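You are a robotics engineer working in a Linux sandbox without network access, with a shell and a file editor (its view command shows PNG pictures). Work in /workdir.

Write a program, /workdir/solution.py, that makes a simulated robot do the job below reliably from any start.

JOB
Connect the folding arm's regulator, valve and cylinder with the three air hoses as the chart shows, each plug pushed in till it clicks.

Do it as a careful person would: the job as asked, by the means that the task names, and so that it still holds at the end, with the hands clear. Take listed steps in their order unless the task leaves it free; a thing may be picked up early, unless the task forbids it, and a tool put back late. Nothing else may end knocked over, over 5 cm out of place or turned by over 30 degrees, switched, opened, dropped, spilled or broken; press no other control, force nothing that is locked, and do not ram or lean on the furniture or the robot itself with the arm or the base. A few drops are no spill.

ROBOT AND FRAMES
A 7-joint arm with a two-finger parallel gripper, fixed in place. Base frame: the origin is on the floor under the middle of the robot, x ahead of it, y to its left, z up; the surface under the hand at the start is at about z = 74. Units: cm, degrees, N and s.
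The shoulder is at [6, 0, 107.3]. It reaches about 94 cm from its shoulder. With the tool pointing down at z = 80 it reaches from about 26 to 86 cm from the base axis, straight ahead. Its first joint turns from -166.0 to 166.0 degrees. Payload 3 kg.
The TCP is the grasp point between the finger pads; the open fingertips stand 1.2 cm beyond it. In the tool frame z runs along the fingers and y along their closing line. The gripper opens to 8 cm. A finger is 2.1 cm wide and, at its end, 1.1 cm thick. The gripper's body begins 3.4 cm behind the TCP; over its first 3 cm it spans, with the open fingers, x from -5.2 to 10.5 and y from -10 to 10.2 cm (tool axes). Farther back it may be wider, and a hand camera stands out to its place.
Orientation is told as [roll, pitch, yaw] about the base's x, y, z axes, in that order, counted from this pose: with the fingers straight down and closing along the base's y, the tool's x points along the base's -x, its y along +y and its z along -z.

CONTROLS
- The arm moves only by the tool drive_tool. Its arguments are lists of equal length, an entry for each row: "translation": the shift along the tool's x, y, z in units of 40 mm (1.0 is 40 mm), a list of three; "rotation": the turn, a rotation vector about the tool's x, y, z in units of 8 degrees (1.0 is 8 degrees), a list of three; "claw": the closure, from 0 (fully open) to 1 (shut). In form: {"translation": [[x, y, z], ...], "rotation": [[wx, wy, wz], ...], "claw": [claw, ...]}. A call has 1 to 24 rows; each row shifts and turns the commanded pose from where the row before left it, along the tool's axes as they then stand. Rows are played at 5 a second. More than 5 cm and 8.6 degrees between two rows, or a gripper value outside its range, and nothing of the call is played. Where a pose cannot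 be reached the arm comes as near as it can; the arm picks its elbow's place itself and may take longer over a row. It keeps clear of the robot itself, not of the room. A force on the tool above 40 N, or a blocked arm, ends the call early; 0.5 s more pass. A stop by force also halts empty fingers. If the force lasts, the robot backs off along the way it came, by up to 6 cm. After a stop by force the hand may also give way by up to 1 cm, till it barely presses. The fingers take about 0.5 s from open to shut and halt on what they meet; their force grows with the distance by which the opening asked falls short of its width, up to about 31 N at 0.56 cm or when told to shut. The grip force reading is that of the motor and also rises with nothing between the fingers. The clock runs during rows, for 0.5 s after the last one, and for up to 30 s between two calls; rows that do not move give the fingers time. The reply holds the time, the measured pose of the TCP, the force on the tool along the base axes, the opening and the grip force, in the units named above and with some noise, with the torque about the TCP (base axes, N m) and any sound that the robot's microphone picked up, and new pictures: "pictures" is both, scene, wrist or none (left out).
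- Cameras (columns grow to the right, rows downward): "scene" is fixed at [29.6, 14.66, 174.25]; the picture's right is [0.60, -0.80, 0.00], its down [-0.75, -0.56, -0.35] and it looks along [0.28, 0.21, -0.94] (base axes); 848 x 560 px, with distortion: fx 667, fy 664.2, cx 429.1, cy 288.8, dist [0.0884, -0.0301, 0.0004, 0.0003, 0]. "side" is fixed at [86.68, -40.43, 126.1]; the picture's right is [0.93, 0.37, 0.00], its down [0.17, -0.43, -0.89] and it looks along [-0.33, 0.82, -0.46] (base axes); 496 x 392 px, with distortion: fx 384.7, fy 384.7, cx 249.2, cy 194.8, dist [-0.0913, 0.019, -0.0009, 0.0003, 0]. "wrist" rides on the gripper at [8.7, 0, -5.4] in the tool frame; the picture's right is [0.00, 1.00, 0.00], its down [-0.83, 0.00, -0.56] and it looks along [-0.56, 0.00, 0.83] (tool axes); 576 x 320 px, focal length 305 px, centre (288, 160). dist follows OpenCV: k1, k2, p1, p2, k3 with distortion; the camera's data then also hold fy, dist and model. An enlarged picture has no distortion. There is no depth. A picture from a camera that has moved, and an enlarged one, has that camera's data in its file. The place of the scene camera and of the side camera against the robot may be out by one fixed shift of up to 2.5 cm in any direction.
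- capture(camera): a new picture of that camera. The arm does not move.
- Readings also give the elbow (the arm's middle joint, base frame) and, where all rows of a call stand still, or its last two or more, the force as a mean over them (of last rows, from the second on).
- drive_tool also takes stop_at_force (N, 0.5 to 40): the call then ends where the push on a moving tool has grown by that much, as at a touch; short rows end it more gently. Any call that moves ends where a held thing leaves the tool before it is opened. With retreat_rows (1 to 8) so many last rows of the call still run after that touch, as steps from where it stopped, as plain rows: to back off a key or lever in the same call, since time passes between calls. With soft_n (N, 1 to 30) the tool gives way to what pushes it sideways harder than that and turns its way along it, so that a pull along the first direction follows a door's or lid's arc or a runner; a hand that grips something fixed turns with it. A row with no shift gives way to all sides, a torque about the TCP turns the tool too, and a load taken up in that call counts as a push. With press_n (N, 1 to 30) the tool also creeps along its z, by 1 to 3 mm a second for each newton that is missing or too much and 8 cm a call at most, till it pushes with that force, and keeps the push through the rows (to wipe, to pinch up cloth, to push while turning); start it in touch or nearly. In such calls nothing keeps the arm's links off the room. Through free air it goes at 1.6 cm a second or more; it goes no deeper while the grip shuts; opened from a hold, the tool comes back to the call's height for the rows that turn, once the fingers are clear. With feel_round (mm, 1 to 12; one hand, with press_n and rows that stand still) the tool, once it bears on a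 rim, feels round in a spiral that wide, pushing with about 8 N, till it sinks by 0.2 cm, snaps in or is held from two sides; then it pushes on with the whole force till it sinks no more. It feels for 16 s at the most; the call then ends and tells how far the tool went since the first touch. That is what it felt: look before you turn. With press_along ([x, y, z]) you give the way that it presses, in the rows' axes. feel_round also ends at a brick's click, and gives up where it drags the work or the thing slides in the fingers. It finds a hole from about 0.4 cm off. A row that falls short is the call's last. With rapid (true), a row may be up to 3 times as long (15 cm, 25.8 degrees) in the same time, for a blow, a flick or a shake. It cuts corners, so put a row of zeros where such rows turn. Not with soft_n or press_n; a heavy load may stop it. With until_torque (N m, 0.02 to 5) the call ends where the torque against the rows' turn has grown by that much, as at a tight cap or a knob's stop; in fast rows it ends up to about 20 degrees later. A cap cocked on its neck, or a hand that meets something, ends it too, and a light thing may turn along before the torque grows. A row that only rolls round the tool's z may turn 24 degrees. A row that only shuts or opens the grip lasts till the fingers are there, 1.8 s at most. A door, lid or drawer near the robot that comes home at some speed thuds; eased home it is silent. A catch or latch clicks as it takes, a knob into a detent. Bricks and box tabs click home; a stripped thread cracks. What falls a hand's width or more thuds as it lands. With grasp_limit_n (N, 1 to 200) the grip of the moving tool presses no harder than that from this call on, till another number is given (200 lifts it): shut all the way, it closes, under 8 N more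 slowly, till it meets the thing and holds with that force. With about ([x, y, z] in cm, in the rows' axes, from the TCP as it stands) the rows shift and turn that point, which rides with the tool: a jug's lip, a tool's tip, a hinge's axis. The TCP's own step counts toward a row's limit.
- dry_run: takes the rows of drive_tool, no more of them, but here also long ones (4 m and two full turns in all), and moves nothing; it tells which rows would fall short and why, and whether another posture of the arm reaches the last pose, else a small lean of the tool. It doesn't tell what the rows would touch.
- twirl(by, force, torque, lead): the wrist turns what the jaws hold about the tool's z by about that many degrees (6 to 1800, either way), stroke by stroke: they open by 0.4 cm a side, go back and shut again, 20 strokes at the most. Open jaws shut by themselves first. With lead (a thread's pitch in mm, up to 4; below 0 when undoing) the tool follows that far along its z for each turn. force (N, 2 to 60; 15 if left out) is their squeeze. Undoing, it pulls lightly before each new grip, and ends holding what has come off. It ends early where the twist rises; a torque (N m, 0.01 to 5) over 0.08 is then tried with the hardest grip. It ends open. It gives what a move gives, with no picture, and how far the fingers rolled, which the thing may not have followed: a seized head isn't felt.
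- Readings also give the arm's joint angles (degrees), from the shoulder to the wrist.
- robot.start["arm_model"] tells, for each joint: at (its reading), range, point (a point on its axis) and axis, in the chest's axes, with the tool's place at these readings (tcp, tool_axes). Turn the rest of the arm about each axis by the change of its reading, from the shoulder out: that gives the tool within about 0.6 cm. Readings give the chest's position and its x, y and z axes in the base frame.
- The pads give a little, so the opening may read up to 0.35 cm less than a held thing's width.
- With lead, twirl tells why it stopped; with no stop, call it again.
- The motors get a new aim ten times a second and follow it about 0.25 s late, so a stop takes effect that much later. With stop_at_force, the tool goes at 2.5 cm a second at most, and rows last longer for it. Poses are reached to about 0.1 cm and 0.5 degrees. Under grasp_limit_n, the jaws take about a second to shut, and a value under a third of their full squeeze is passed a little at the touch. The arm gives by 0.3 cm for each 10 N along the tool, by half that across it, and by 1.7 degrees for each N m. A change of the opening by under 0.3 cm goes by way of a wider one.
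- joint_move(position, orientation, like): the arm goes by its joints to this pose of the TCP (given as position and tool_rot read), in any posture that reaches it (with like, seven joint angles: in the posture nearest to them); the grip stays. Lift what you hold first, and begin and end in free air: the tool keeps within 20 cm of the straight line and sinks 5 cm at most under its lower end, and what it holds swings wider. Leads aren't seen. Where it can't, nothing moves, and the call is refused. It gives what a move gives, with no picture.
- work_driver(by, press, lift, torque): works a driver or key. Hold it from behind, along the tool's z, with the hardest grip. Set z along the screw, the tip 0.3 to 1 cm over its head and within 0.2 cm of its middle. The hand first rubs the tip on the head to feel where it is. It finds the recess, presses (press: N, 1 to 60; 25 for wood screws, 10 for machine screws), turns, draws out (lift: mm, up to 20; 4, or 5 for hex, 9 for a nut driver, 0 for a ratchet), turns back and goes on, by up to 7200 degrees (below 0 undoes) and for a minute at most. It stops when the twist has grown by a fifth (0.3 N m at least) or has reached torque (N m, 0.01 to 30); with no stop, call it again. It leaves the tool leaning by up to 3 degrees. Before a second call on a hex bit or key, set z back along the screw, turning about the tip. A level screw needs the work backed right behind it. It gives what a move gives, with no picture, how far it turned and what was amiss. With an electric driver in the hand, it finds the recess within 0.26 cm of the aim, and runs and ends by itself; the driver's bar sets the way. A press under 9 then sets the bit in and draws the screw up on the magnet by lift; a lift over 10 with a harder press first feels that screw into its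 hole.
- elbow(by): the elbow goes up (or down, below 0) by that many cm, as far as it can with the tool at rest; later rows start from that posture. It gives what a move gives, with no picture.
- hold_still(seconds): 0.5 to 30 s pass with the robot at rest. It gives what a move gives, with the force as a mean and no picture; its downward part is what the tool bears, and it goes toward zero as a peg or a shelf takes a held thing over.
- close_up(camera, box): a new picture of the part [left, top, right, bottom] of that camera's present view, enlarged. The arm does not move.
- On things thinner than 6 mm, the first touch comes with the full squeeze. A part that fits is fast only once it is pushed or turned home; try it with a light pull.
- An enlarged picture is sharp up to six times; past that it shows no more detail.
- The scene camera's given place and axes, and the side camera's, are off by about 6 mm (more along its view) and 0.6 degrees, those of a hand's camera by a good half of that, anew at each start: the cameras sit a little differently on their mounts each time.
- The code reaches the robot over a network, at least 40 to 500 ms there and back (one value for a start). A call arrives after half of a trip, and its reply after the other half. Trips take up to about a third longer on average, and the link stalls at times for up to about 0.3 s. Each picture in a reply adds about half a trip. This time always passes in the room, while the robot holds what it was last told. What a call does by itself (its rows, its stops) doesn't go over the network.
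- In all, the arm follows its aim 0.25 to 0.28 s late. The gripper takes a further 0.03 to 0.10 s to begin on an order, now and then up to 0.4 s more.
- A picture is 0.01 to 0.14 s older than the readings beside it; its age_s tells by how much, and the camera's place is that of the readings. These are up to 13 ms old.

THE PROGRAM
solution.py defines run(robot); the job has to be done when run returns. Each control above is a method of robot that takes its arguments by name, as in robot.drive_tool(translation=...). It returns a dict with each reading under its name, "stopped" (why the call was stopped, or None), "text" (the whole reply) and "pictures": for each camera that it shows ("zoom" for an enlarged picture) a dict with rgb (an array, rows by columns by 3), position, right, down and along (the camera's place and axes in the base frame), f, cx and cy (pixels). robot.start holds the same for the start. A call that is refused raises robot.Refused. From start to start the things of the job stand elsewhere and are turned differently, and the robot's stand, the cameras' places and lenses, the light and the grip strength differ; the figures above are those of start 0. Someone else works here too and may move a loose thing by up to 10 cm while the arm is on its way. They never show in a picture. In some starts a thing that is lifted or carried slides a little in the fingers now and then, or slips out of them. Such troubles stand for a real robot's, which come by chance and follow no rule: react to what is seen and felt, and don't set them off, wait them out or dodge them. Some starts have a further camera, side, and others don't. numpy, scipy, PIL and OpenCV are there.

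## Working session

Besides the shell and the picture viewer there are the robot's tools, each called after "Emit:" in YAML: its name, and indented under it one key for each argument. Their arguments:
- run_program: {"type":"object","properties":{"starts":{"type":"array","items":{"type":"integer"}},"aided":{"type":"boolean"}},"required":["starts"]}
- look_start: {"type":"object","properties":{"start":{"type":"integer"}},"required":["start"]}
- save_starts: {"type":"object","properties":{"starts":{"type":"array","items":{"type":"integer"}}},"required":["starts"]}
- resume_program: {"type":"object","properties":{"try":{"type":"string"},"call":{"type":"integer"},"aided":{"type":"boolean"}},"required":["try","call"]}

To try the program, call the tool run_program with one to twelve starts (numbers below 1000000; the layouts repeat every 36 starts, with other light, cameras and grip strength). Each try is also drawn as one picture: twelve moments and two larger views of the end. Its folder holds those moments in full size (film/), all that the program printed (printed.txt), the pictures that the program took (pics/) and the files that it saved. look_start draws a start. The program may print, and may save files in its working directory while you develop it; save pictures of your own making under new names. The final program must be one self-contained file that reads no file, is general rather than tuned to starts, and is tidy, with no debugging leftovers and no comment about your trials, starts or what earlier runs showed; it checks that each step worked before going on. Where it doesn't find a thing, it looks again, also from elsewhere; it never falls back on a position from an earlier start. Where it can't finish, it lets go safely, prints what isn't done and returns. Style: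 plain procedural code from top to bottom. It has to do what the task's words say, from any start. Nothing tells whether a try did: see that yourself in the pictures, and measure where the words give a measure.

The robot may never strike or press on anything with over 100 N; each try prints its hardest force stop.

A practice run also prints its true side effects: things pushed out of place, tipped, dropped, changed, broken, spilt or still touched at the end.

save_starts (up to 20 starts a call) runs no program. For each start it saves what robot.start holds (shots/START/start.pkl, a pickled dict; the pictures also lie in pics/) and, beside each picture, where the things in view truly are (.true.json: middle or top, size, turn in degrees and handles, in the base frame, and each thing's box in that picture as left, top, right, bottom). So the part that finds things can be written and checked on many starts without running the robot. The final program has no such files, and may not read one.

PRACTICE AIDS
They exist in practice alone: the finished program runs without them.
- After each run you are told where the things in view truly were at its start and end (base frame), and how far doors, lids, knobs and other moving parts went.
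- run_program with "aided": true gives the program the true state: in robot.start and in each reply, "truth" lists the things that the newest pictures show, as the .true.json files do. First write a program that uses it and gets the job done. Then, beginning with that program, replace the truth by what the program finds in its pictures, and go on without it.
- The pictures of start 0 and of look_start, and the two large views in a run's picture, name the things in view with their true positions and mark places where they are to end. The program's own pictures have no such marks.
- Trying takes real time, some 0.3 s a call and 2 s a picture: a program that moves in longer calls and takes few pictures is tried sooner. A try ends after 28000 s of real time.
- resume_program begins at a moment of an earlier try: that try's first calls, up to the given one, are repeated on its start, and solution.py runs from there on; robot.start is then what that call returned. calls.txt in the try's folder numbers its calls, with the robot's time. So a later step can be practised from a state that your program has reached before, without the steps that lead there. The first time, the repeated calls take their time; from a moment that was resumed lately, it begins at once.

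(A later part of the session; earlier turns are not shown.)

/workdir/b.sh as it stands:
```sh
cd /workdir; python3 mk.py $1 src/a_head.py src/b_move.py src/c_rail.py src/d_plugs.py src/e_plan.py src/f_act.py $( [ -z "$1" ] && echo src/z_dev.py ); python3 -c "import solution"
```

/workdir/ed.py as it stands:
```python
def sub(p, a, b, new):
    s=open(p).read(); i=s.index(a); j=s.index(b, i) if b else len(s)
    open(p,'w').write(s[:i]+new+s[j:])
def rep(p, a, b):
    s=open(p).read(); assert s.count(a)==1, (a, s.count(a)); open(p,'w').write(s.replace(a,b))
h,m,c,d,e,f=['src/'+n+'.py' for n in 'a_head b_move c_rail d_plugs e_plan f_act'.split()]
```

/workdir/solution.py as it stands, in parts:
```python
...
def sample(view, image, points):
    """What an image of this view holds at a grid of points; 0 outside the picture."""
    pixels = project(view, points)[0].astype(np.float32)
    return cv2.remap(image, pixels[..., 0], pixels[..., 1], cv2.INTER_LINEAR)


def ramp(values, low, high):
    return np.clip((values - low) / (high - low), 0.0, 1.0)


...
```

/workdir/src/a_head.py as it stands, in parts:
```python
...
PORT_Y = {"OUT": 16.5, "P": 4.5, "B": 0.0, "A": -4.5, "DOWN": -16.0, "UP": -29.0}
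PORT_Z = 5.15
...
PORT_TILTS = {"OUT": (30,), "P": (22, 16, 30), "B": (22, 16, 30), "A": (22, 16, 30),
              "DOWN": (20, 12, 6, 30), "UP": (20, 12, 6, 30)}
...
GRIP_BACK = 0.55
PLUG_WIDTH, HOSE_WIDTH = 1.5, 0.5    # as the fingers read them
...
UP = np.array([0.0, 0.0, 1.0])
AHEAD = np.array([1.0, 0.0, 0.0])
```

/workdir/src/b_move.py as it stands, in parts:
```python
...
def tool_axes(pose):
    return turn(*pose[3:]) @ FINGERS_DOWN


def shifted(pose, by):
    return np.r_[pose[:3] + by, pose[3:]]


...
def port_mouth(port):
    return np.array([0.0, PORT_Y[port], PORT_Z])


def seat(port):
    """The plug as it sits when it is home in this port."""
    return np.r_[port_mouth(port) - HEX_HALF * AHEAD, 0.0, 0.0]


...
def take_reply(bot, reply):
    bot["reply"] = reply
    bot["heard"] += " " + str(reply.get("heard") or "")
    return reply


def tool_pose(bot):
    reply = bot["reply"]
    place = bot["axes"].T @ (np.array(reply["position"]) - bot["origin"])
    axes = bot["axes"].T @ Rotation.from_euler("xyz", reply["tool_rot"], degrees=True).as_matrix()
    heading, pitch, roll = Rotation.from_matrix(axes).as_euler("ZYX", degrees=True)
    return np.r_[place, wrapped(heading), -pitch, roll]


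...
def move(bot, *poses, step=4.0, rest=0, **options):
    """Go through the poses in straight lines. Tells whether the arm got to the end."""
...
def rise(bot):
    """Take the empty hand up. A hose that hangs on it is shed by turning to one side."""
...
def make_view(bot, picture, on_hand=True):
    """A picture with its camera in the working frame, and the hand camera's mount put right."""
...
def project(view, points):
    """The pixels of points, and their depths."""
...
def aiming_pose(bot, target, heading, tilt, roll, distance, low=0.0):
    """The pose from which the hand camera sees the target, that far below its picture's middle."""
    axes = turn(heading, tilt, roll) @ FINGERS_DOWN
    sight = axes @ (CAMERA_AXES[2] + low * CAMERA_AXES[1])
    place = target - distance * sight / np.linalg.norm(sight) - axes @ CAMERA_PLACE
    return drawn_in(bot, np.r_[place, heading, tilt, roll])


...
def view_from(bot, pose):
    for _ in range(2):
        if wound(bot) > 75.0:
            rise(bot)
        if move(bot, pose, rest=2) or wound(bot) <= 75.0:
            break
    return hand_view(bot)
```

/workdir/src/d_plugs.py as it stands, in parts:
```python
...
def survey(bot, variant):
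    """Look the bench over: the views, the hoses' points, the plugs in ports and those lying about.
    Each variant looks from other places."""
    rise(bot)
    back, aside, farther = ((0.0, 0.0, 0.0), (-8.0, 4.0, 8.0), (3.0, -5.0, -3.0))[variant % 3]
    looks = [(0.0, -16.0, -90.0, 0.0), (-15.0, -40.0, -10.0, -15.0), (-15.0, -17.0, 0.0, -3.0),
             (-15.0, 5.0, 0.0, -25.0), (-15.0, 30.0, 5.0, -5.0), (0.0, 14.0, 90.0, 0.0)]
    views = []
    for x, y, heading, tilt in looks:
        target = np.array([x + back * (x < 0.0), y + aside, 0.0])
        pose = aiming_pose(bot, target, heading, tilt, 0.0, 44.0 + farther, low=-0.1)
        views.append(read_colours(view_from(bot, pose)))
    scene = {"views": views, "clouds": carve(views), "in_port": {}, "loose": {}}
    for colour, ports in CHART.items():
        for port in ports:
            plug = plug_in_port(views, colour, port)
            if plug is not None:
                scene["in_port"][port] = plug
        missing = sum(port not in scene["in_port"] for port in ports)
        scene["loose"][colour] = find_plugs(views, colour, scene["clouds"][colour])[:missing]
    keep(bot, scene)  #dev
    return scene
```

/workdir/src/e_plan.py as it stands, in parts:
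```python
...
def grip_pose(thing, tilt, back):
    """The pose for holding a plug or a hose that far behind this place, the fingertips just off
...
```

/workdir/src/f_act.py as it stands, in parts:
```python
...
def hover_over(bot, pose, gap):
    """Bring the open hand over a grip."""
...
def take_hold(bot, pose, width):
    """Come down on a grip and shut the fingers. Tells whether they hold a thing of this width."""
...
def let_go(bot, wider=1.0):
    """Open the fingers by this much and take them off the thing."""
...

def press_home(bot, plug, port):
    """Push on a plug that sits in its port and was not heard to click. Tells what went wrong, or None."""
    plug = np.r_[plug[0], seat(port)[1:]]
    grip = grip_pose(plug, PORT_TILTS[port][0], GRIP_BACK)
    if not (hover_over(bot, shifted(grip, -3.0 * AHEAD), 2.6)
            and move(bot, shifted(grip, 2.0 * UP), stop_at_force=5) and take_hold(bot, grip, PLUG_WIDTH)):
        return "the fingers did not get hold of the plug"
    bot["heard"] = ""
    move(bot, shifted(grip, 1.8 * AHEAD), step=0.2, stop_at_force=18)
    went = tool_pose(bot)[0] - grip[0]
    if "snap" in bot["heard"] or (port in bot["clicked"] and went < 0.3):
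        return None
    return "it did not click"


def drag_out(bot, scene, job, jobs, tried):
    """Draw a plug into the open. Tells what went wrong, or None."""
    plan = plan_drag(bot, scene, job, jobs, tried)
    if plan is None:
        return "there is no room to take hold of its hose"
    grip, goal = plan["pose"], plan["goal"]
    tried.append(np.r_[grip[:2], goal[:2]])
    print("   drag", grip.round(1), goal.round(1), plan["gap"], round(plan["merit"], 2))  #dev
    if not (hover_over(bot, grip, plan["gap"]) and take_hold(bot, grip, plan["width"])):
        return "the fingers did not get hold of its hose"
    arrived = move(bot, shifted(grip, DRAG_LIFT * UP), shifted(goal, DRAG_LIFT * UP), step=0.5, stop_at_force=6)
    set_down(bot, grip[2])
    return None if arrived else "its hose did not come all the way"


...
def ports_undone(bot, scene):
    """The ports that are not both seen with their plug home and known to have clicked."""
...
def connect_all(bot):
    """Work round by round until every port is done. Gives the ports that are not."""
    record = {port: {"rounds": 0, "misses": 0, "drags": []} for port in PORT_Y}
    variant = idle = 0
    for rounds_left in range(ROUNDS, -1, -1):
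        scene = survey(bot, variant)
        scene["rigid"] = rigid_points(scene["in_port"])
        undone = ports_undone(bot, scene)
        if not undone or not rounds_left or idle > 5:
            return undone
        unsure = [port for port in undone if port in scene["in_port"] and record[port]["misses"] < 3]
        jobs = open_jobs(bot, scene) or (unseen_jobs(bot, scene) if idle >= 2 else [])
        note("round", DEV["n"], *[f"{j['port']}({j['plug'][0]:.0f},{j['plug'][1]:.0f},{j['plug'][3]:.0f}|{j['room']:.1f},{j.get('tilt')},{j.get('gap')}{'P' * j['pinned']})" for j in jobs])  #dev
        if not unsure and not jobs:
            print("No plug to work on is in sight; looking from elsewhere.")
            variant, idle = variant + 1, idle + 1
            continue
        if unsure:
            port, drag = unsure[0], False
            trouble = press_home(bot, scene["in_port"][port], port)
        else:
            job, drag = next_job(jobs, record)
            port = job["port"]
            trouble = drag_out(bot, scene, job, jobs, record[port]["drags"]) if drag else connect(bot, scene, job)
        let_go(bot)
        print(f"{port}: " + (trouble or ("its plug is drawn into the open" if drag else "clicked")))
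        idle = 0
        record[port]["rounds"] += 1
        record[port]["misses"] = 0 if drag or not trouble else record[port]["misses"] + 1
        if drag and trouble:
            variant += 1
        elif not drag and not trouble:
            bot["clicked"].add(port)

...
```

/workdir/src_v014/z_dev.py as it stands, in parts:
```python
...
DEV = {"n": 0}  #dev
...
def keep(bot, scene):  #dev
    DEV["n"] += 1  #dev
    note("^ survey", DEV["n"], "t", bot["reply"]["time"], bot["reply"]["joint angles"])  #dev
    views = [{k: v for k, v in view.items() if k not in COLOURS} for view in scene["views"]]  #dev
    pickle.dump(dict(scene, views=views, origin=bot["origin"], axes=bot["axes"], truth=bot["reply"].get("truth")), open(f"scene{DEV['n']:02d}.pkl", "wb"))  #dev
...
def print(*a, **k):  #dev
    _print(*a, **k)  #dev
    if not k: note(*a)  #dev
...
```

```bash
cd /workdir; cat > resume_do.py <<'E'
def tug(port, out):
    plug = seat(port) - [out, 0, 0, 0, 0]
    grip = grip_pose(plug, PORT_TILTS[port][0], GRIP_BACK)
    print(port, hover_over(bot, shifted(grip, -3.0 * AHEAD), 2.6) and move(bot, shifted(grip, 2.0 * UP), stop_at_force=5) and take_hold(bot, grip, PLUG_WIDTH))
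    a = tool_pose(bot)
    for k in range(1, 7):
        move(bot, shifted(a, -0.1 * k * AHEAD), step=0.1, rest=3)
        F = bot["axes"].T @ np.array(bot["reply"]["contact_force"])
        print("  ", k, (tool_pose(bot) - a).round(2), F.round(1), bot["reply"].get("heard"))
        if F[0] > 14: break
    move(bot, a, step=0.1)
    bot["heard"] = ""
    move(bot, shifted(a, 1.0 * AHEAD), step=0.2, stop_at_force=18)
    print("  push", (tool_pose(bot) - a).round(2), bot["heard"], bot["reply"]["text"][:400])
    b = tool_pose(bot)
    move(bot, shifted(b, -0.8 * AHEAD), step=0.1, stop_at_force=6)
    print("  pull", (tool_pose(bot) - b).round(2), bot["reply"]["text"][:400])
    let_go(bot)
tug("OUT", 0.2)
tug("UP", 0.0)
tug("B", 0.0)
rise(bot)
E
```

```text
(no output)
```

Emit:
resume_program:
  try: "018_start23"
  call: 153
  aided: true

```text
start 23: the program ran to its end; ended at 509 s after 57 calls; force stops 0; side effects: none; picture: runs/022_start23/film.png
truly, at the start (base frame, cm): blue air hose middle [26.5, 40.5, 74.4]; blue hose plug middle [23.6, 55.9, 74.7], turned -29.0 degrees; blue hose plug middle [41.0, 46.1, 74.7], turned -29.0 degrees; red air hose middle [60.1, 0.1, 74.4]; red hose plug middle [61.3, 15.7, 74.7], turned -44.0 degrees; red hose plug middle [75.6, 1.7, 74.7], turned -44.0 degrees; yellow air hose middle [39.2, 25.7, 74.4]; yellow hose plug middle [44.9, 40.2, 74.7], turned -61.0 degrees; yellow hose plug middle [54.5, 22.6, 74.7], turned -61.0 degrees
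truly, at the end (base frame, cm): blue air hose middle [36.6, 39.5, 76.7]; blue hose plug middle [40.9, 52.3, 79.2], turned -46.0 degrees; blue hose plug middle [49.4, 43.8, 79.2], turned -45.0 degrees; red air hose middle [52.5, 19.0, 75.7]; red hose plug middle [55.8, 37.4, 79.2], turned -45.0 degrees; red hose plug middle [68.5, 8.0, 74.7], turned -94.0 degrees; yellow air hose middle [55.5, 23.0, 77.0]; yellow hose plug middle [52.6, 40.6, 79.2], turned -45.0 degrees; yellow hose plug middle [73.1, 20.1, 79.2], turned -45.0 degrees; hose chart middle [79.6, 48.4, 87.3], turned -46.0 degrees
 1.6] None
   2 [-0.02 -0.01 -0.03  0.    0.1  -0.1 ] [ 8.5 -1.7  0. ] None
   3 [-0.29  0.01 -0.02  0.    0.    0.  ] [ 8.3 -1.1 -0.2] None
   4 [-0.57  0.   -0.03  0.   -0.1  -0.  ] [ 3.7 -0.4  0.6] None
   5 [-0.57  0.01 -0.03  0.   -0.1  -0.  ] [ 4.7 -0.6  0.5] None
   6 [-0.57  0.01 -0.03  0.   -0.1  -0.  ] [3.7 0.1 0.4] None
  push [ 0.01  0.04 -0.01 -0.2   0.1   0.2 ]   time: 458.8
position: [72.57, 19.57, 80.11]
tool_rot: [0.0, -20.3, 45.1]
contact_force: [-1.6, -0.5, 0.1]
wrist_torque: [-0.05, 0.0, 0.02]
finger_gap: 1.54
finger_force: 29.1
joint angles: [3.9, 43.0, 12.8, 105.4, 8.7, 15.3, -41.1]
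elbow: [33.36, 3.71, 124.83]
joints allow a turn about the tool's z of: [190.0, -210.0]
chest position: [-0.0, 0.01, 107.3]
chest axes: [[1.0, 0.0, 0.0], [0.0, 1.0, 0.0
  pull [-0.   -0.01 -0.01  0.4   0.3  -0.2 ] time: 460.1
position: [72.58, 19.56, 80.1]
tool_rot: [-0.2, -20.6, 45.5]
contact_force: [-0.5, -0.6, 0.5]
wrist_torque: [-0.07, 0.08, -0.02]
finger_gap: 1.54
finger_force: 29.3
joint angles: [3.7, 43.0, 13.0, 105.6, 8.6, 14.9, -41.5]
elbow: [33.59, 3.85, 125.02]
joints allow a turn about the tool's z of: [190.0, -210.0]
chest position: [0.01, 0.01, 107.3]
chest axes: [[1.0, 0.0, -0.0001], [0.0, 1.
B True
   1 [0. 0. 0. 0. 0. 0.] [-1.1 -1.8 -1. ] None
   2 [-0.   -0.01 -0.01  0.    0.2  -0.  ] [ 5.3 -1.3  1.1] None
   3 [-0.19  0.01  0.    0.    0.3  -0.  ] [ 8.7 -2.5  0.8] None
   4 [-0.54  0.    0.01 -0.2  -0.2   0.2 ] [ 4.  -2.6  0. ] None
   5 [-0.55  0.01  0.   -0.1   0.1  -0.3 ] [ 2.5 -3.2  0.1] None
   6 [-0.63 -0.02  0.01  0.2   0.1   0.2 ] [ 3.7 -1.8 -0.2] None
  push [ 0.06 -0.03  0.01 -0.2  -0.6  -0.  ]   time: 497.3
position: [52.04, 40.05, 80.14]
tool_rot: [-0.1, -21.1, 44.7]
contact_force: [-2.2, -3.9, 0.4]
wrist_torque: [-0.02, 0.06, 0.01]
finger_gap: 1.55
finger_force: 28.8
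joint angles: [35.1, 33.1, 4.0, 126.2, -10.6, -0.2, 4.1]
elbow: [25.64, 14.32, 129.55]
joints allow a turn about the tool's z of: [180.0, -260.0]
chest position: [-0.0, -0.0, 107.3]
chest axes: [[1.0, 0.0, 0.0], [0.0, 1.0, 
  pull [-0.02  0.01 -0.03  0.1   0.6  -0.4 ] time: 498.9
position: [52.02, 40.04, 80.11]
tool_rot: [-0.5, -21.7, 44.8]
contact_force: [0.0, -0.7, 0.6]
wrist_torque: [-0.06, 0.0, 0.04]
finger_gap: 1.55
finger_force: 28.9
joint angles: [36.0, 33.2, 3.1, 126.5, -10.7, -1.3, 4.4]
elbow: [25.51, 14.76, 129.29]
joints allow a turn about the tool's z of: [180.0, -260.0]
chest position: [-0.0, 0.01, 107.3]
chest axes: [[1.0, 0.0, 0.0], [0.0, 1.0, 0.
```

```bash
cd /workdir; grep -v "^[a-z_ ]*:\|^joints" runs/022_start23/printed.txt | cut -c1-200; grep -n "stop" runs/022_start23/notes.txt | cut -c1-200
```

```text
OUT True
   1 [ 0.01 -0.01 -0.01  0.    0.1  -0.  ] [ 4.   1.4 -0.1] None
   2 [-0.04 -0.03 -0.02  0.    0.3   0.1 ] [ 8.4  1.8 -0.3] None
   3 [-0.54 -0.03  0.01  0.1  -0.2  -0.1 ] [ 2.4  2.5 -0.6] None
   4 [-0.53 -0.02  0.    0.1  -0.2  -0.2 ] [-2.2  0.1  0.5] None
   5 [-0.41 -0.03 -0.01  0.   -0.2  -0.2 ] [-1.7 -1.1  0.6] None
   6 [-0.43 -0.02 -0.03 -0.3   0.3   0.1 ] [ 2.8 -2.   0.3] None
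  push [ 0.28 -0.07  0.01  0.5  -0.4  -0.3 ]  snap time: 418.8
  pull [-0.01  0.01 -0.01 -0.3   0.4   0.1 ] time: 420.4
UP True
   1 [ 0.    0.   -0.01  0.    0.    0.  ] [2.6 0.8 1.6] None
   2 [-0.02 -0.01 -0.03  0.    0.1  -0.1 ] [ 8.5 -1.7  0. ] None
   3 [-0.29  0.01 -0.02  0.    0.    0.  ] [ 8.3 -1.1 -0.2] None
   4 [-0.57  0.   -0.03  0.   -0.1  -0.  ] [ 3.7 -0.4  0.6] None
   5 [-0.57  0.01 -0.03  0.   -0.1  -0.  ] [ 4.7 -0.6  0.5] None
   6 [-0.57  0.01 -0.03  0.   -0.1  -0.  ] [3.7 0.1 0.4] None
  push [ 0.01  0.04 -0.01 -0.2   0.1   0.2 ]   time: 458.8
  pull [-0.   -0.01 -0.01  0.4   0.3  -0.2 ] time: 460.1
B True
   1 [0. 0. 0. 0. 0. 0.] [-1.1 -1.8 -1. ] None
   2 [-0.   -0.01 -0.01  0.    0.2  -0.  ] [ 5.3 -1.3  1.1] None
   3 [-0.19  0.01  0.    0.    0.3  -0.  ] [ 8.7 -2.5  0.8] None
   4 [-0.54  0.    0.01 -0.2  -0.2   0.2 ] [ 4.  -2.6  0. ] None
   5 [-0.55  0.01  0.   -0.1   0.1  -0.3 ] [ 2.5 -3.2  0.1] None
   6 [-0.63 -0.02  0.01  0.2   0.1   0.2 ] [ 3.7 -1.8 -0.2] None
  push [ 0.06 -0.03  0.01 -0.2  -0.6  -0.  ]   time: 497.3
  pull [-0.02  0.01 -0.03  0.1   0.6  -0.4 ] time: 498.9
26:   stop: 7: the force on the tool changed by [-1.8 16.5  6.3  0.1 29.5 -0. ] goal [-1.1 16.6  6.3 -0.4 29.9  0.3]
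40:   stop: 5: the force on the tool changed by [-1.8 16.5  6.3 -0.2 29.9  0.1] goal [-2.6 16.5  6.3  0.1 29.5 -0. ]
78:   stop: 8: the force on the tool changed by [ -1.9 -29.    6.1   0.1  20.3   0. ] goal [ -0.9 -29.    6.1   0.3  20.2  -0.2]
92:   stop: 3: the force on the tool changed by [ -1.9 -29.    6.    0.5  20.6  -0.2] goal [ -2.7 -29.    6.1   0.1  20.3   0. ]
129:   stop: 8: the force on the tool changed by [-1.9  0.   6.1 -0.3 21.1 -0.1] goal [-1.   0.   6.1 -0.1 21.7 -0.1]
143:   stop: 5: the force on the tool changed by [-2.   0.   6.1 -0.2 21.7 -0.5] goal [-2.7  0.   6.1 -0.3 21.1 -0.1]
```

```bash
cd /workdir; cat > dep.py <<'E'
import sys, glob, pickle, numpy as np
np.set_printoptions(suppress=True, linewidth=200)
PY = {"OUT": 16.5, "P": 4.5, "B": 0.0, "A": -4.5, "DOWN": -16.0, "UP": -29.0}
for pat in sys.argv[1:]:
  for r in sorted(glob.glob(f"runs/{pat}_*")):
    fs = sorted(glob.glob(r + "/scene*.pkl"))
    if not fs: continue
    d = pickle.load(open(fs[-1], "rb"))
    T = {}
    for f in fs:
        s = pickle.load(open(f, "rb"))
        for t in s["truth"] or []:
            if "plug" in t["name"]:
                p = d["axes"].T @ (np.array(t["centre"]) - d["origin"])
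                for k, y in PY.items():
                    if abs(p[1] - y) < 0.5 and abs(p[2] - 5.15) < 0.4 and p[0] > -2.5: T.setdefault(k, []).append(p[0])
    print(r[5:].ljust(13), " ".join(f"{k}:{T[k][0]:.2f}/{T[k][-1]:.2f}({d['in_port'][k][0]+1.35:+.1f})" if k in T and k in d["in_port"] else f"{k}:--" for k in PY))
E
python3 dep.py 013 014 017 018 019 020; python3 - <<'E'
import pickle
print(pickle.load(open('/workdir/runs/019_start23/scene01.pkl','rb'))['truth'])
E
```

```text
013_start1    OUT:-1.11/-1.11(+0.0) P:-1.10/-1.10(+0.0) B:-1.10/-1.10(+0.2) A:-1.10/-1.10(+0.0) DOWN:-1.16/-1.16(+0.0) UP:-1.08/-1.08(+0.2)
013_start3    OUT:-1.05/-1.05(+0.0) P:-1.11/-1.11(+0.0) B:-1.03/-1.03(+0.2) A:-1.03/-1.10(-0.1) DOWN:-1.02/-1.02(+0.0) UP:-1.01/-1.01(+0.2)
013_start5    OUT:-0.97/-0.97(+0.1) P:-0.97/-0.97(+0.0) B:-1.04/-0.97(+0.1) A:-1.04/-1.04(-0.1) DOWN:-0.97/-0.97(-0.1) UP:-1.03/-1.03(+0.2)
013_start6    OUT:-1.15/-1.15(+0.0) P:-1.14/-1.14(+0.0) B:-1.14/-1.14(+0.2) A:-1.07/-1.07(+0.0) DOWN:-1.13/-1.13(+0.0) UP:-1.12/-1.12(+0.2)
013_start7    OUT:-1.01/-1.01(+0.0) P:-1.00/-1.00(+0.0) B:-1.00/-1.00(+0.2) A:-1.06/-1.06(+0.0) DOWN:-0.99/-0.99(+0.0) UP:-0.98/-1.05(+0.2)
013_start8    OUT:-1.03/-1.03(+0.0) P:-1.16/-1.23(-0.1) B:-1.08/-1.08(+0.2) A:-1.08/-1.08(-0.1) DOWN:-1.00/-1.00(-0.1) UP:-1.05/-1.05(+0.2)
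014_start10   OUT:-1.03/-1.03(+0.0) P:-1.04/-1.04(+0.0) B:-1.05/-1.05(+0.2) A:-0.98/-0.98(-0.1) DOWN:-1.07/-1.07(-0.1) UP:-1.09/-1.09(+0.2)
014_start11   OUT:-1.12/-1.12(+0.0) P:-1.12/-1.12(+0.0) B:-1.05/-1.12(+0.2) A:-1.05/-1.05(+0.0) DOWN:-1.12/-1.12(-0.1) UP:-1.04/-1.04(+0.2)
014_start12   OUT:-1.03/-1.03(+0.0) P:-1.04/-1.04(+0.0) B:-1.04/-1.04(+0.2) A:-1.04/-1.04(+0.0) DOWN:-1.04/-1.04(+0.0) UP:-1.05/-1.05(+0.2)
014_start13   OUT:-1.09/-1.09(+0.0) P:-1.08/-1.08(+0.0) B:-1.07/-1.07(+0.2) A:-1.00/-1.21(-0.1) DOWN:-1.06/-1.13(+0.0) UP:-1.05/-1.05(+0.2)
014_start14   OUT:-1.05/-1.05(+0.0) P:-1.05/-1.05(+0.0) B:-1.05/-1.05(+0.1) A:-1.12/-1.12(-0.1) DOWN:-1.06/-1.06(-0.2) UP:-1.06/-1.13(+0.2)
014_start3    OUT:-1.05/-1.05(+0.0) P:-1.04/-1.04(+0.0) B:-1.04/-1.11(+0.1) A:-1.04/-1.11(+0.0) DOWN:-1.03/-1.03(+0.0) UP:-1.02/-1.02(+0.2)
014_start9    OUT:-1.03/-1.03(+0.0) P:-1.02/-1.02(+0.0) B:-1.09/-1.02(+0.2) A:-1.09/-1.09(+0.0) DOWN:-1.01/-1.01(+0.0) UP:-1.07/-1.07(+0.2)
017_start13   OUT:-1.11/-1.11(+0.0) P:-1.09/-1.09(+0.0) B:-1.09/-1.09(+0.2) A:-1.01/-1.01(+0.0) DOWN:-1.06/-1.06(+0.0) UP:-1.04/-1.04(+0.2)
017_start14   OUT:-1.19/-1.19(-0.1) P:-1.05/-1.12(-0.1) B:-1.05/-1.05(+0.1) A:-1.05/-1.05(-0.1) DOWN:-1.06/-1.06(-0.1) UP:-1.06/-1.13(+0.2)
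017_start15   OUT:-1.12/-1.12(+0.0) P:-1.05/-1.05(+0.0) B:-1.05/-1.05(+0.2) A:-1.12/-1.12(-0.1) DOWN:-1.05/-1.05(-0.1) UP:-1.13/-1.13(+0.2)
017_start16   OUT:-1.05/-1.05(+0.0) P:-0.98/-0.98(+0.0) B:-0.98/-0.98(+0.2) A:-1.05/-1.05(+0.0) DOWN:-1.06/-1.06(+0.0) UP:-1.06/-1.06(+0.2)
017_start17   OUT:-1.08/-1.08(+0.0) P:-1.15/-1.15(+0.0) B:-1.14/-1.14(+0.2) A:-1.14/-1.14(+0.0) DOWN:-1.13/-1.13(+0.0) UP:-1.12/-1.12(+0.2)
017_start3    OUT:-1.05/-1.05(+0.0) P:-1.04/-1.04(+0.0) B:-1.03/-1.03(+0.2) A:-1.03/-1.03(+0.0) DOWN:-1.01/-1.01(+0.0) UP:-1.00/-1.00(+0.2)
018_start18   OUT:-0.99/-0.99(+0.0) P:-1.05/-1.05(+0.0) B:-1.05/-1.05(+0.2) A:-0.97/-0.97(+0.0) DOWN:-1.03/-1.03(+0.0) UP:-1.02/-1.02(+0.2)
018_start19   OUT:-1.17/-1.17(+0.1) P:-1.18/-1.18(+0.1) B:-1.11/-1.18(+0.2) A:-1.11/-1.11(+0.0) DOWN:-1.19/-1.19(+0.0) UP:-1.19/-1.19(+0.2)
018_start20   OUT:-0.94/-0.94(+0.0) P:-1.01/-1.01(+0.0) B:-1.01/-1.01(+0.2) A:-1.01/-1.01(+0.0) DOWN:-1.01/-1.01(+0.0) UP:-1.00/-1.00(+0.2)
018_start21   OUT:-1.03/-1.03(+0.0) P:-1.02/-1.02(+0.1) B:-1.02/-1.02(+0.2) A:-1.02/-1.02(+0.0) DOWN:-1.02/-1.02(+0.0) UP:-1.01/-1.01(+0.2)
018_start22   OUT:-1.08/-1.08(+0.0) P:-1.14/-1.07(+0.0) B:-1.07/-1.07(+0.2) A:-1.07/-1.07(+0.0) DOWN:-1.06/-1.06(+0.0) UP:-1.12/-1.12(+0.2)
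018_start23   OUT:-1.15/-1.15(+0.0) P:-1.15/-1.15(+0.0) B:-1.15/-1.15(+0.2) A:-1.16/-1.16(+0.0) DOWN:-1.16/-1.16(+0.0) UP:-1.16/-1.16(+0.2)
018_start24   OUT:-1.12/-1.12(+0.0) P:-1.12/-1.12(+0.0) B:-1.12/-1.12(+0.2) A:-1.12/-1.12(+0.0) DOWN:-1.12/-1.12(+0.0) UP:-1.12/-1.12(+0.2)
018_start25   OUT:-1.02/-1.02(+0.0) P:-1.03/-1.03(+0.0) B:-1.03/-1.03(+0.2) A:-1.03/-1.03(-0.1) DOWN:-1.03/-1.03(-0.1) UP:-1.03/-1.03(+0.2)
019_start23   OUT:-1.43/-1.22(+0.0) P:-1.15/-1.15(+0.0) B:-1.15/-1.15(+0.0) A:-1.16/-1.16(+0.0) DOWN:-1.16/-1.16(+0.0) UP:-1.16/-1.16(+0.0)
020_start23   OUT:-1.43/-1.22(+0.0) P:-1.15/-1.15(+0.0) B:-1.15/-1.15(+0.0) A:-1.16/-1.16(+0.0) DOWN:-1.16/-1.16(-0.1) UP:-1.16/-1.16(+0.0)
[{'name': 'blue air hose', 'centre': [36.6, 39.3, 76.7], 'corners': [[39.1, 50.5, 79.2], [29.3, 38.2, 74.8], [37.2, 31.9, 75.2], [47.8, 42.1, 79.2]], 'top_z': 79.2}, {'name': 'blue hose plug', 'centre': [40.7, 52.1, 79.2], 'size': [1.7, 1.5, 5.0], 'yaw': -46.0, 'tilt': 90, 'foot_top_z': [78.4, 80.0]}, {'name': 'blue hose plug', 'centre': [49.4, 43.8, 79.2], 'size': [1.7, 1.5, 5.0], 'yaw': -45.0, 'tilt': 91, 'foot_top_z': [78.4, 79.9]}, {'name': 'red air hose', 'centre': [52.5, 19.0, 75.7], 'corners': [[47.0, 27.2, 76.8], [57.5, 8.6, 74.3], [66.2, 8.2, 74.7], [54.2, 35.8, 79.2]], 'top_z': 79.2}, {'name': 'red hose plug', 'centre': [55.8, 37.4, 79.2], 'size': [1.7, 1.5, 5.0], 'yaw': -45.0, 'tilt': 90, 'foot_top_z': [78.4, 79.9]}, {'name': 'red hose plug', 'centre': [68.5, 8.0, 74.7], 'size': [1.7, 1.5, 5.0], 'yaw': -94.0, 'tilt': 90, 'foot_top_z': [74.0, 75.5]}, {'name': 'yellow air hose', 'centre': [55.5, 23.0, 77.0], 'corners': [[51.0, 39.0, 79.1], [47.2, 30.3, 77.0], [63.5, 14.3, 77.1], [71.5, 18.4, 79.1]], 'top_z': 79.1}, {'name': 'yellow hose plug', 'centre': [52.6, 40.6, 79.2], 'size':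 [1.7, 1.5, 5.0], 'yaw': -45.0, 'tilt': 91, 'foot_top_z': [78.4, 79.9]}, {'name': 'yellow hose plug', 'centre': [73.1, 20.1, 79.2], 'size': [1.7, 1.5, 5.0], 'yaw': -45.0, 'tilt': 91, 'foot_top_z': [78.3, 80.0]}, {'name': 'hose chart', 'centre': [79.6, 48.4, 87.3], 'size': [42.0, 19.3, 26.5], 'yaw': -46.0, 'tilt': 0, 'foot_top_z': [74.0, 100.5]}]
```

```bash
cd /workdir; cat > resume_do.py <<'E'
def nudge(a, d):
    t = (tool_axes(a).T @ AHEAD * d / 4).tolist()
    z = [[0.0] * 3] * 3
    r = take_reply(bot, robot.drive_tool(translation=[t] + z, rotation=[[0.0] * 3] + z, claw=[1.0] * 4))
    F = bot["axes"].T @ np.array(r["contact_force"])
    x = (tool_pose(bot) - a)[0]
    return x, F[0], r.get("heard")
def true_x(port):
    r = robot.capture(camera="wrist")
    for t in r["truth"]:
        p = bot["axes"].T @ (np.array(t["centre"]) - bot["origin"])
        if "plug" in t["name"] and abs(p[1] - PORT_Y[port]) < 0.6: return round(p[0], 2)
def go(a, d, until, n=40):
    out = []
    for _ in range(n):
        x, F, h = nudge(a, d)
        out.append(f"{x:.2f}:{F:.0f}" + (" SNAP" if h else ""))
        if until(x, F): break
    print(" ".join(out))
port = "UP"
grip = grip_pose(seat(port), PORT_TILTS[port][0], GRIP_BACK)
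print(port, hover_over(bot, shifted(grip, -3.0 * AHEAD), 2.6) and move(bot, shifted(grip, 2.0 * UP), stop_at_force=5) and take_hold(bot, grip, PLUG_WIDTH))
a = tool_pose(bot)
print(true_x(port))
go(a, -0.05, lambda x, F: x < -0.25 or F > 30); print(true_x(port))
go(a, 0.05, lambda x, F: F < -20); print(true_x(port))
go(a, -0.06, lambda x, F: x < -1.1 or F > 30); print(true_x(port))
go(a, 0.05, lambda x, F: F < -25, 60); print(true_x(port))
go(a, -0.06, lambda x, F: x < -0.7 or F > 30); print(true_x(port))
go(a, 0.05, lambda x, F: F < -20, 60); print(true_x(port))
go(a, -0.06, lambda x, F: F > -2)
let_go(bot)
rise(bot)
E
```

```text
(no output)
```

Emit:
resume_program:
  try: "018_start23"
  call: 153
  aided: true

```text
start 23: the program ran to its end; ended at 654 s after 188 calls; force stops 0; side effects: none; picture: runs/023_start23/film.png
truly, at the start (base frame, cm): blue air hose middle [26.5, 40.5, 74.4]; blue hose plug middle [23.6, 55.9, 74.7], turned -29.0 degrees; blue hose plug middle [41.0, 46.1, 74.7], turned -29.0 degrees; red air hose middle [60.1, 0.1, 74.4]; red hose plug middle [61.3, 15.7, 74.7], turned -44.0 degrees; red hose plug middle [75.6, 1.7, 74.7], turned -44.0 degrees; yellow air hose middle [39.2, 25.7, 74.4]; yellow hose plug middle [44.9, 40.2, 74.7], turned -61.0 degrees; yellow hose plug middle [54.5, 22.6, 74.7], turned -61.0 degrees
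truly, at the end (base frame, cm): blue air hose middle [36.6, 39.3, 76.7]; blue hose plug middle [40.7, 52.1, 79.2], turned -46.0 degrees; blue hose plug middle [49.4, 43.8, 79.2], turned -45.0 degrees; red air hose middle [52.5, 19.0, 75.7]; red hose plug middle [55.8, 37.4, 79.2], turned -45.0 degrees; red hose plug middle [68.5, 8.1, 74.7], turned -94.0 degrees; yellow air hose middle [55.2, 22.9, 76.9]; yellow hose plug middle [52.6, 40.6, 79.2], turned -44.0 degrees; yellow hose plug middle [72.8, 19.8, 79.1], turned -45.0 degrees; hose chart middle [79.6, 48.4, 87.3], turned -46.0 degrees
UP True
-1.16
0.00:-1 0.00:3 -0.01:5 -0.01:4 -0.01:6 -0.01:7 -0.03:8 -0.03:9 -0.20:9 -0.23:10 -0.26:8
-1.45
-0.26:8 -0.26:6 -0.26:3 -0.26:3 -0.26:0 -0.26:0 -0.26:-3 -0.25:-4 -0.24:-6 -0.24:-8 -0.21:-9 -0.19:-9 -0.19:-9 -0.04:-8 0.02:-9 0.02:-9 0.02:-9 0.04:-13 0.04:-12 0.04:-12 0.04:-15 0.04:-15 0.04:-18 0.04:-17 0.06:-21
-1.16
0.06:-18 0.06:-17 0.06:-15 0.06:-15 0.05:-13 0.05:-11 0.04:-10 0.04:-9 0.04:-8 0.04:-4 0.04:-5 0.04:-0 0.04:0 0.03:4 0.03:6 0.03:6 0.02:8 -0.03:7 -0.09:9 -0.10:9 -0.25:9 -0.25:9 -0.55:4 -0.65:3 -0.65:2 -0.65:3 -0.81:3 -0.81:3 -1.01:-1 SNAP -1.12:0
-2.3
-1.06:-2 -1.04:-1 -1.01:-3 -0.96:-3 -0.93:-3 -0.93:-3 -0.76:-3 -0.76:-3 -0.71:-3 -0.71:-3 -0.62:-3 -0.62:-3 -0.55:-5 -0.55:-6 -0.54:-6 -0.49:-7 -0.46:-9 -0.45:-9 -0.40:-10 -0.40:-10 -0.39:-11 -0.36:-12 -0.18:-10 -0.18:-10 -0.09:-10 SNAP -0.06:-10 -0.02:-11 0.01:-14 0.01:-13 0.01:-16 0.01:-16 0.01:-16 0.03:-17 0.03:-17 0.04:-22 0.04:-21 0.04:-25 0.04:-24 0.05:-27
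-1.16
0.05:-27 0.05:-24 0.04:-21 0.04:-21 0.04:-18 0.04:-16 0.04:-13 0.04:-10 0.04:-11 0.04:-11 0.04:-9 0.04:-5 0.04:-6 0.04:-2 0.03:1 0.03:1 0.02:4 0.02:3 0.01:6 -0.02:9 -0.02:8 -0.04:9 -0.11:11 -0.13:10 -0.18:11 -0.28:11 -0.31:10 -0.69:3 -0.78:3
-2.01
-0.78:0 -0.78:-1 -0.77:-2 -0.76:-2 -0.73:-4 -0.71:-4 -0.69:-5 -0.64:-4 -0.59:-7 -0.59:-10 -0.59:-8 -0.57:-11 -0.56:-10 -0.55:-11 -0.51:-15 -0.49:-14 -0.49:-14 -0.48:-14 -0.45:-16 -0.39:-17 -0.35:-19 -0.34:-20 -0.33:-20 -0.31:-21
-1.59
-0.31:-20 -0.30:-17 -0.30:-14 -0.30:-14 -0.30:-10 -0.30:-10 -0.30:-7 -0.30:-7 -0.30:-6 -0.32:-3 -0.32:-3 -0.33:1
```

```bash
cd /workdir; cat > resume_do.py <<'E'
import pickle
out = {}
for k, (x, y, heading, tilt) in enumerate([(0.0, -16.0, -90.0, 0.0), (0.0, 14.0, 90.0, 0.0)]):
    view = view_from(bot, aiming_pose(bot, np.array([x, y, 0.0]), heading, tilt, 0.0, 44.0, low=-0.1))
    for port in PORT_Y:
        (u, v), depth = project(view, port_mouth(port) - [0.8, 0, 0])
        print(port, round(u), round(v), round(depth))
        if 50 < u < 520 and 28 < v < 240:
            r = robot.close_up(camera="wrist", box=[int(u - 48), int(v - 27), int(u + 48), int(v + 27)])
            out[k, port] = make_view(bot, r["pictures"]["zoom"])
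            print(out[k, port]["rgb"].shape, out[k, port]["focal"], out[k, port]["centre"])
pickle.dump(out, open("zoom.pkl", "wb"))
E
```

```text
(no output)
```

Emit:
resume_program:
  try: "018_start23"
  call: 153
  aided: true

```text
start 23: the program crashed; ended at 389 s after 2 calls; force stops 0; side effects: none; picture: runs/024_start23/film.png
truly, at the start (base frame, cm): blue air hose middle [26.5, 40.5, 74.4]; blue hose plug middle [23.6, 55.9, 74.7], turned -29.0 degrees; blue hose plug middle [41.0, 46.1, 74.7], turned -29.0 degrees; red air hose middle [60.1, 0.1, 74.4]; red hose plug middle [61.3, 15.7, 74.7], turned -44.0 degrees; red hose plug middle [75.6, 1.7, 74.7], turned -44.0 degrees; yellow air hose middle [39.2, 25.7, 74.4]; yellow hose plug middle [44.9, 40.2, 74.7], turned -61.0 degrees; yellow hose plug middle [54.5, 22.6, 74.7], turned -61.0 degrees
truly, at the end (base frame, cm): blue air hose middle [36.6, 39.3, 76.7]; blue hose plug middle [40.7, 52.1, 79.2], turned -46.0 degrees; blue hose plug middle [49.4, 43.8, 79.2], turned -45.0 degrees; red air hose middle [52.5, 19.0, 75.7]; red hose plug middle [55.8, 37.4, 79.2], turned -45.0 degrees; red hose plug middle [68.5, 8.0, 74.7], turned -94.0 degrees; yellow air hose middle [55.5, 23.0, 77.0]; yellow hose plug middle [52.6, 40.6, 79.2], turned -45.0 degrees; yellow hose plug middle [73.1, 20.1, 79.2], turned -45.0 degrees; hose chart middle [79.6, 48.4, 87.3], turned -46.0 degrees
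Traceback (most recent call last):
  File "solution.py", line 1159, in run
    exec(open("/workdir/resume_do.py").read(), dict(globals(), bot=bot, robot=robot))  #dev
    ~~~~^^^^^^^^^^^^^^^^^^^^^^^^^^^^^^^^^^^^^^^^^^^^^^^^^^^^^^^^^^^^^^^^^^^^^^^^^^^^^
  File "<string>", line 7, in <module>
TypeError: type numpy.ndarray doesn't define __round__ method
```

```bash
cd /workdir; sed -i 's/round(depth))/round(float(depth)))/' resume_do.py
```

```text
(no output)
```

Emit:
resume_program:
  try: "018_start23"
  call: 153
  aided: true

```text
start 23: the program ran to its end; ended at 397 s after 11 calls; force stops 0; side effects: none; picture: runs/025_start23/film.png
truly, at the start (base frame, cm): blue air hose middle [26.5, 40.5, 74.4]; blue hose plug middle [23.6, 55.9, 74.7], turned -29.0 degrees; blue hose plug middle [41.0, 46.1, 74.7], turned -29.0 degrees; red air hose middle [60.1, 0.1, 74.4]; red hose plug middle [61.3, 15.7, 74.7], turned -44.0 degrees; red hose plug middle [75.6, 1.7, 74.7], turned -44.0 degrees; yellow air hose middle [39.2, 25.7, 74.4]; yellow hose plug middle [44.9, 40.2, 74.7], turned -61.0 degrees; yellow hose plug middle [54.5, 22.6, 74.7], turned -61.0 degrees
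truly, at the end (base frame, cm): blue air hose middle [36.6, 39.3, 76.7]; blue hose plug middle [40.7, 52.1, 79.2], turned -46.0 degrees; blue hose plug middle [49.4, 43.8, 79.2], turned -45.0 degrees; red air hose middle [52.5, 19.0, 75.7]; red hose plug middle [55.8, 37.4, 79.2], turned -45.0 degrees; red hose plug middle [68.5, 8.0, 74.7], turned -94.0 degrees; yellow air hose middle [55.5, 23.0, 77.0]; yellow hose plug middle [52.6, 40.6, 79.2], turned -45.0 degrees; yellow hose plug middle [73.1, 20.1, 79.2], turned -45.0 degrees; hose chart middle [79.6, 48.4, 87.3], turned -46.0 degrees
OUT 275 -251 21
P 278 -44 28
B 279 10 31
A 279 56 33
(320, 576, 3) [1806.9 1806.9] [340.8 781.7]
DOWN 281 146 40
(320, 576, 3) [1806.9 1806.9] [334.9 242.5]
UP 282 218 47
(320, 576, 3) [1806.9 1806.9] [ 329.  -184.2]
OUT 293 161 41
(320, 576, 3) [1806.9 1806.9] [263.8 153.6]
P 294 73 34
(320, 576, 3) [1806.9 1806.9] [251.9 681. ]
B 295 30 32
(320, 576, 3) [1806.9 1806.9] [246.  935.8]
A 296 -20 29
DOWN 300 -200 23
UP 308 -586 15
```

```bash
cd /workdir; python3 - <<'E'
import pickle, numpy as np, cv2
from PIL import Image
import solution as S
Z = pickle.load(open('runs/025_start23/zoom.pkl','rb'))
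ims=[]
for (k,port),v in Z.items():
    xs=np.arange(-3.5,2.0,0.0125); ys=np.arange(1.6,-1.6,-0.0125)
    g=np.stack(np.meshgrid(xs,ys,[0.0]),axis=-1)[:,:,0]+S.port_mouth(port)
    im=S.sample(v,v['rgb'],g).copy()
    c=int(3.5/0.0125); im[:20,c]=255; im[-20:,c]=255
    cv2.putText(im,port,(5,20),0,0.7,(255,255,255),2)
    ims.append(im)
Image.fromarray(np.vstack([np.hstack(ims[:3]),np.hstack(ims[3:])])).save('v/a.png')
E
```

```text
(no output)
```

View /workdir/v/a.png

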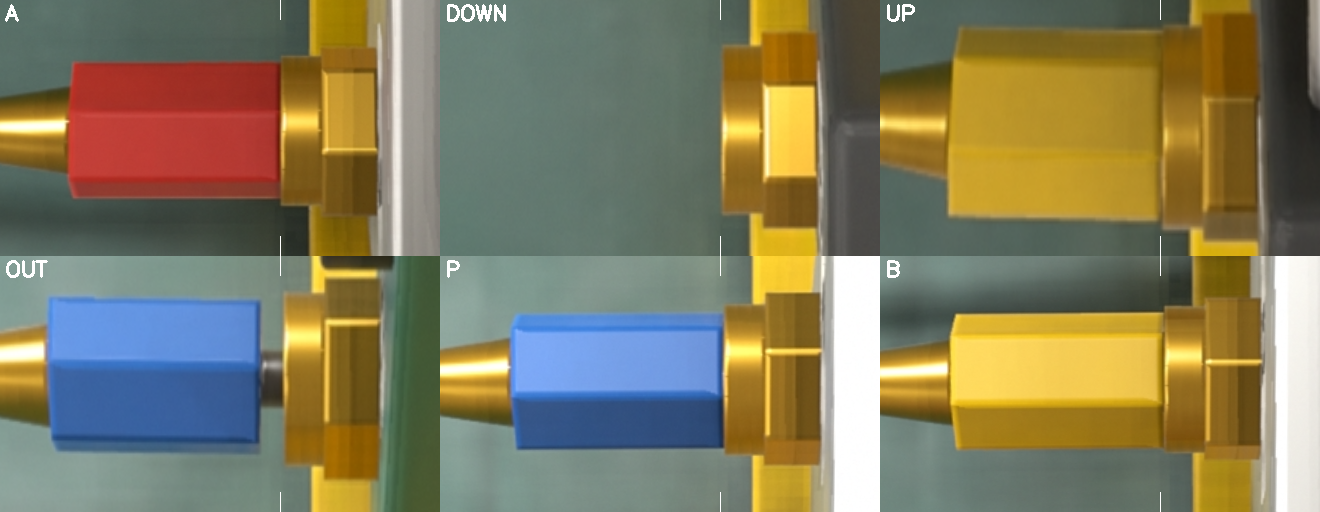

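```bash
cd /workdir; python3 - <<'E'
import pickle, numpy as np, cv2, glob, re
import solution as S
Z = pickle.load(open('runs/025_start23/zoom.pkl','rb'))
for (k,port),v in Z.items():
    xs=np.arange(-1.6,0.4,0.02)
    g=np.stack(np.meshgrid(xs,np.linspace(-.2,.2,9),[0.0]),axis=-1)[:,:,0]+S.port_mouth(port)
    rgb=S.sample(v,v['rgb'].astype(np.float32),g)
    ch=np.ptp(rgb,axis=-1).mean(axis=0)
    full=min(np.median(ch[:15]),np.median(ch[-12:]))
    print(port, round(0.02*(1-S.ramp(ch/full,0.35,0.65)).sum(),3), round(full), ch[60:90].round().astype(int))
# camera off the plane of the mouths in the survey's first and last looks
for r in sorted(glob.glob('runs/01[78]_*')):
    d=pickle.load(open(r+'/scene01.pkl','rb'))
    print(r, d['views'][0]['place'].round(1), d['views'][5]['place'].round(1), d['origin'].round(0))
E
```

```text
A 0.0 134 [127 127 127 127 127 126 126 126 126 126 125 125 125 125 124 123 121 117 111 107 113 125 126 126 140 149 152 153 153 152]
DOWN 0.0 19 [ 17  17  17  16  16  16  16  16  16  15  15  15  15  14  15  14  14  13  15  23  49  87 116 121 143 156 163 165 165 165]
UP 0.0 134 [130 129 128 128 128 128 128 128 129 129 130 130 130 130 128 127 125 122 117 112 110 114 126 135 140 142 141 139 137 135]
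OUT 0.293 104 [ 93  93  91  89  83  73  56  35  14   2   9  11  12  12  13  14  14  14  14  18  31  59  98 132 141 134 124 119 116 116]
P 0.038 118 [113 112 112 112 112 112 112 111 111 111 111 110 110 110 109 109 108 109 111 108  89  37  45 120 150 147 136 130 129 129]
B 0.0 126 [165 165 164 164 164 164 164 164 163 162 162 162 161 161 160 159 158 159 161 162 151 132 126 139 148 142 131 127 126 126]
runs/017_start13 [ 0.2  5.  39.1] [-0.2 -7.1 38.9] [60. 48. 74.]
runs/017_start14 [-0.1  4.8 38.8] [ 0.3 -6.8 39. ] [60. 34. 74.]
runs/017_start15 [-0.2  5.5 38.7] [ 0.2 -7.6 39. ] [57. 52. 74.]
runs/017_start16 [-0.2  4.8 38.7] [ 0.1 -6.9 38.5] [57. 52. 74.]
runs/017_start17 [ 0.3  4.6 38.1] [ 0.1 -6.8 38.1] [64. 45. 74.]
runs/017_start3 [-0.1  4.9 38.5] [ 0.1 -6.9 38.6] [53. 41. 74.]
runs/018_start18 [ 0.1  4.3 38.7] [-0.2 -6.7 38.3] [53. 48. 74.]
runs/018_start19 [ 0.2  5.3 38.9] [ 0.1 -7.3 38.6] [64. 38. 74.]
runs/018_start20 [ 0.2  5.1 39.2] [-0.6 -7.3 39.6] [64. 45. 74.]
runs/018_start21 [ 0.3  4.8 38.6] [-0.4 -6.7 38.7] [53. 41. 74.]
runs/018_start22 [-0.1  5.3 39. ] [ 0.2 -7.  38.9] [57. 38. 74.]
runs/018_start23 [ 0.1  4.9 38.9] [ 0.1 -6.9 38.8] [53. 41. 74.]
runs/018_start24 [ 0.3  4.9 38.4] [-0.1 -7.6 38.5] [53. 55. 74.]
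runs/018_start25 [-0.1  4.9 38.4] [ 0.3 -6.7 38.4] [53. 41. 74.]
```

```bash
cd /workdir; python3 - <<'E'
from ed import *
rep(d, '''    keep(bot, scene)  #dev
    return scene
''', '''    keep(bot, scene)  #dev
    return scene


def gap_at_port(view, port):
    """The length of bare grey nipple that a close-up shows between a plug and its port."""
    cell = 0.02
    strip = np.meshgrid(np.arange(-1.6, 0.4, cell), np.linspace(-0.2, 0.2, 9), [0.0])
    rgb = sample(view, view["rgb"].astype(np.float32), port_mouth(port) + np.stack(strip, axis=-1)[:, :, 0])
    chroma = np.ptp(rgb, axis=-1).mean(axis=0)
    full = min(np.median(chroma[:15]), np.median(chroma[-12:])) + 1.0
    return cell * (1.0 - ramp(chroma / full, 0.35, 0.65)).sum()


def ports_gaping(bot):
    """The ports whose plugs are not right home, from close-ups taken along the rail."""
    gaping = []
    for y, heading, ports in ((7.0, 90.0, ("OUT", "P", "B")), (-17.0, -90.0, ("A", "DOWN", "UP"))):
        view = view_from(bot, aiming_pose(bot, np.array([0.0, y, PORT_Z]), heading, 0.0, 0.0, 38.0))
        for port in ports:
            u, v = np.clip(project(view, port_mouth(port))[0], [48, 27], [528, 293]).astype(int).tolist()
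            reply = bot["robot"].close_up(camera="wrist", box=[u - 48, v - 27, u + 48, v + 27])
            pickle.dump(make_view(bot, reply["pictures"]["zoom"]), open(f"zoom{DEV['n']:02d}_{port}.pkl", "wb"))  #dev
            print(port, round(gap_at_port(make_view(bot, reply["pictures"]["zoom"]), port), 2), end="\\n" if port == "UP" else " ")  #dev
            if gap_at_port(make_view(bot, reply["pictures"]["zoom"]), port) > 0.075:
                gaping.append(port)
    return gaping
''')
sub(f, 'def press_home(', 'def drag_out(', '''def press_home(bot, plug, port, force):
    """Push on a plug that sits in its port but is not known to be home. Tells what went wrong, or None."""
    plug = np.r_[plug[0], seat(port)[1:]]
    grip = grip_pose(plug, PORT_TILTS[port][0], GRIP_BACK)
    if not (hover_over(bot, shifted(grip, -3.0 * AHEAD), 2.6)
            and move(bot, shifted(grip, 2.0 * UP), stop_at_force=5) and take_hold(bot, grip, PLUG_WIDTH)):
        return "the fingers did not get hold of the plug"
    bot["heard"] = ""
    move(bot, shifted(tool_pose(bot), 2.2 * AHEAD), step=0.1, stop_at_force=force)
    return None if "snap" in bot["heard"] or port in bot["clicked"] else "it did not click"


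''')
rep(f, '''{"rounds": 0, "misses": 0, "drags": []}''', '''{"rounds": 0, "misses": 0, "presses": 0, "drags": []}''')
rep(f, '''        undone = ports_undone(bot, scene)
        if not undone or''', '''        undone = ports_undone(bot, scene) or ports_gaping(bot)
        if not undone or''')
rep(f, '''record[port]["misses"] < 3]''', '''record[port]["presses"] < 4]''')
rep(f, '''            trouble = press_home(bot, scene["in_port"][port], port)
''', '''            trouble = press_home(bot, scene["in_port"][port], port, 18 + 4 * record[port]["presses"])
            record[port]["presses"] += 1
''')
rep(f, '''print(f"{port}: " + (trouble or ("its plug is drawn into the open" if drag else "clicked")))''',
 '''print(f"{port}: " + (trouble or ("its plug is drawn into the open" if drag else "its plug is pushed home")))''')
E
grep -n "def press_home" -A14 src/f_act.py; sh b.sh; cat > resume_do.py <<'E'
bot["clicked"] = {"B", "P", "A", "UP", "OUT"}
print(connect_all(bot))
E
```

```text
117:def press_home(bot, plug, port, force):
118-    """Push on a plug that sits in its port but is not known to be home. Tells what went wrong, or None."""
119-    plug = np.r_[plug[0], seat(port)[1:]]
120-    grip = grip_pose(plug, PORT_TILTS[port][0], GRIP_BACK)
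121-    if not (hover_over(bot, shifted(grip, -3.0 * AHEAD), 2.6)
122-            and move(bot, shifted(grip, 2.0 * UP), stop_at_force=5) and take_hold(bot, grip, PLUG_WIDTH)):
123-        return "the fingers did not get hold of the plug"
124-    bot["heard"] = ""
125-    move(bot, shifted(tool_pose(bot), 2.2 * AHEAD), step=0.1, stop_at_force=force)
126-    return None if "snap" in bot["heard"] or port in bot["clicked"] else "it did not click"
127-
128-
129-def drag_out(bot, scene, job, jobs, tried):
130-    """Draw a plug into the open. Tells what went wrong, or None."""
131-    plan = plan_drag(bot, scene, job, jobs, tried)
```

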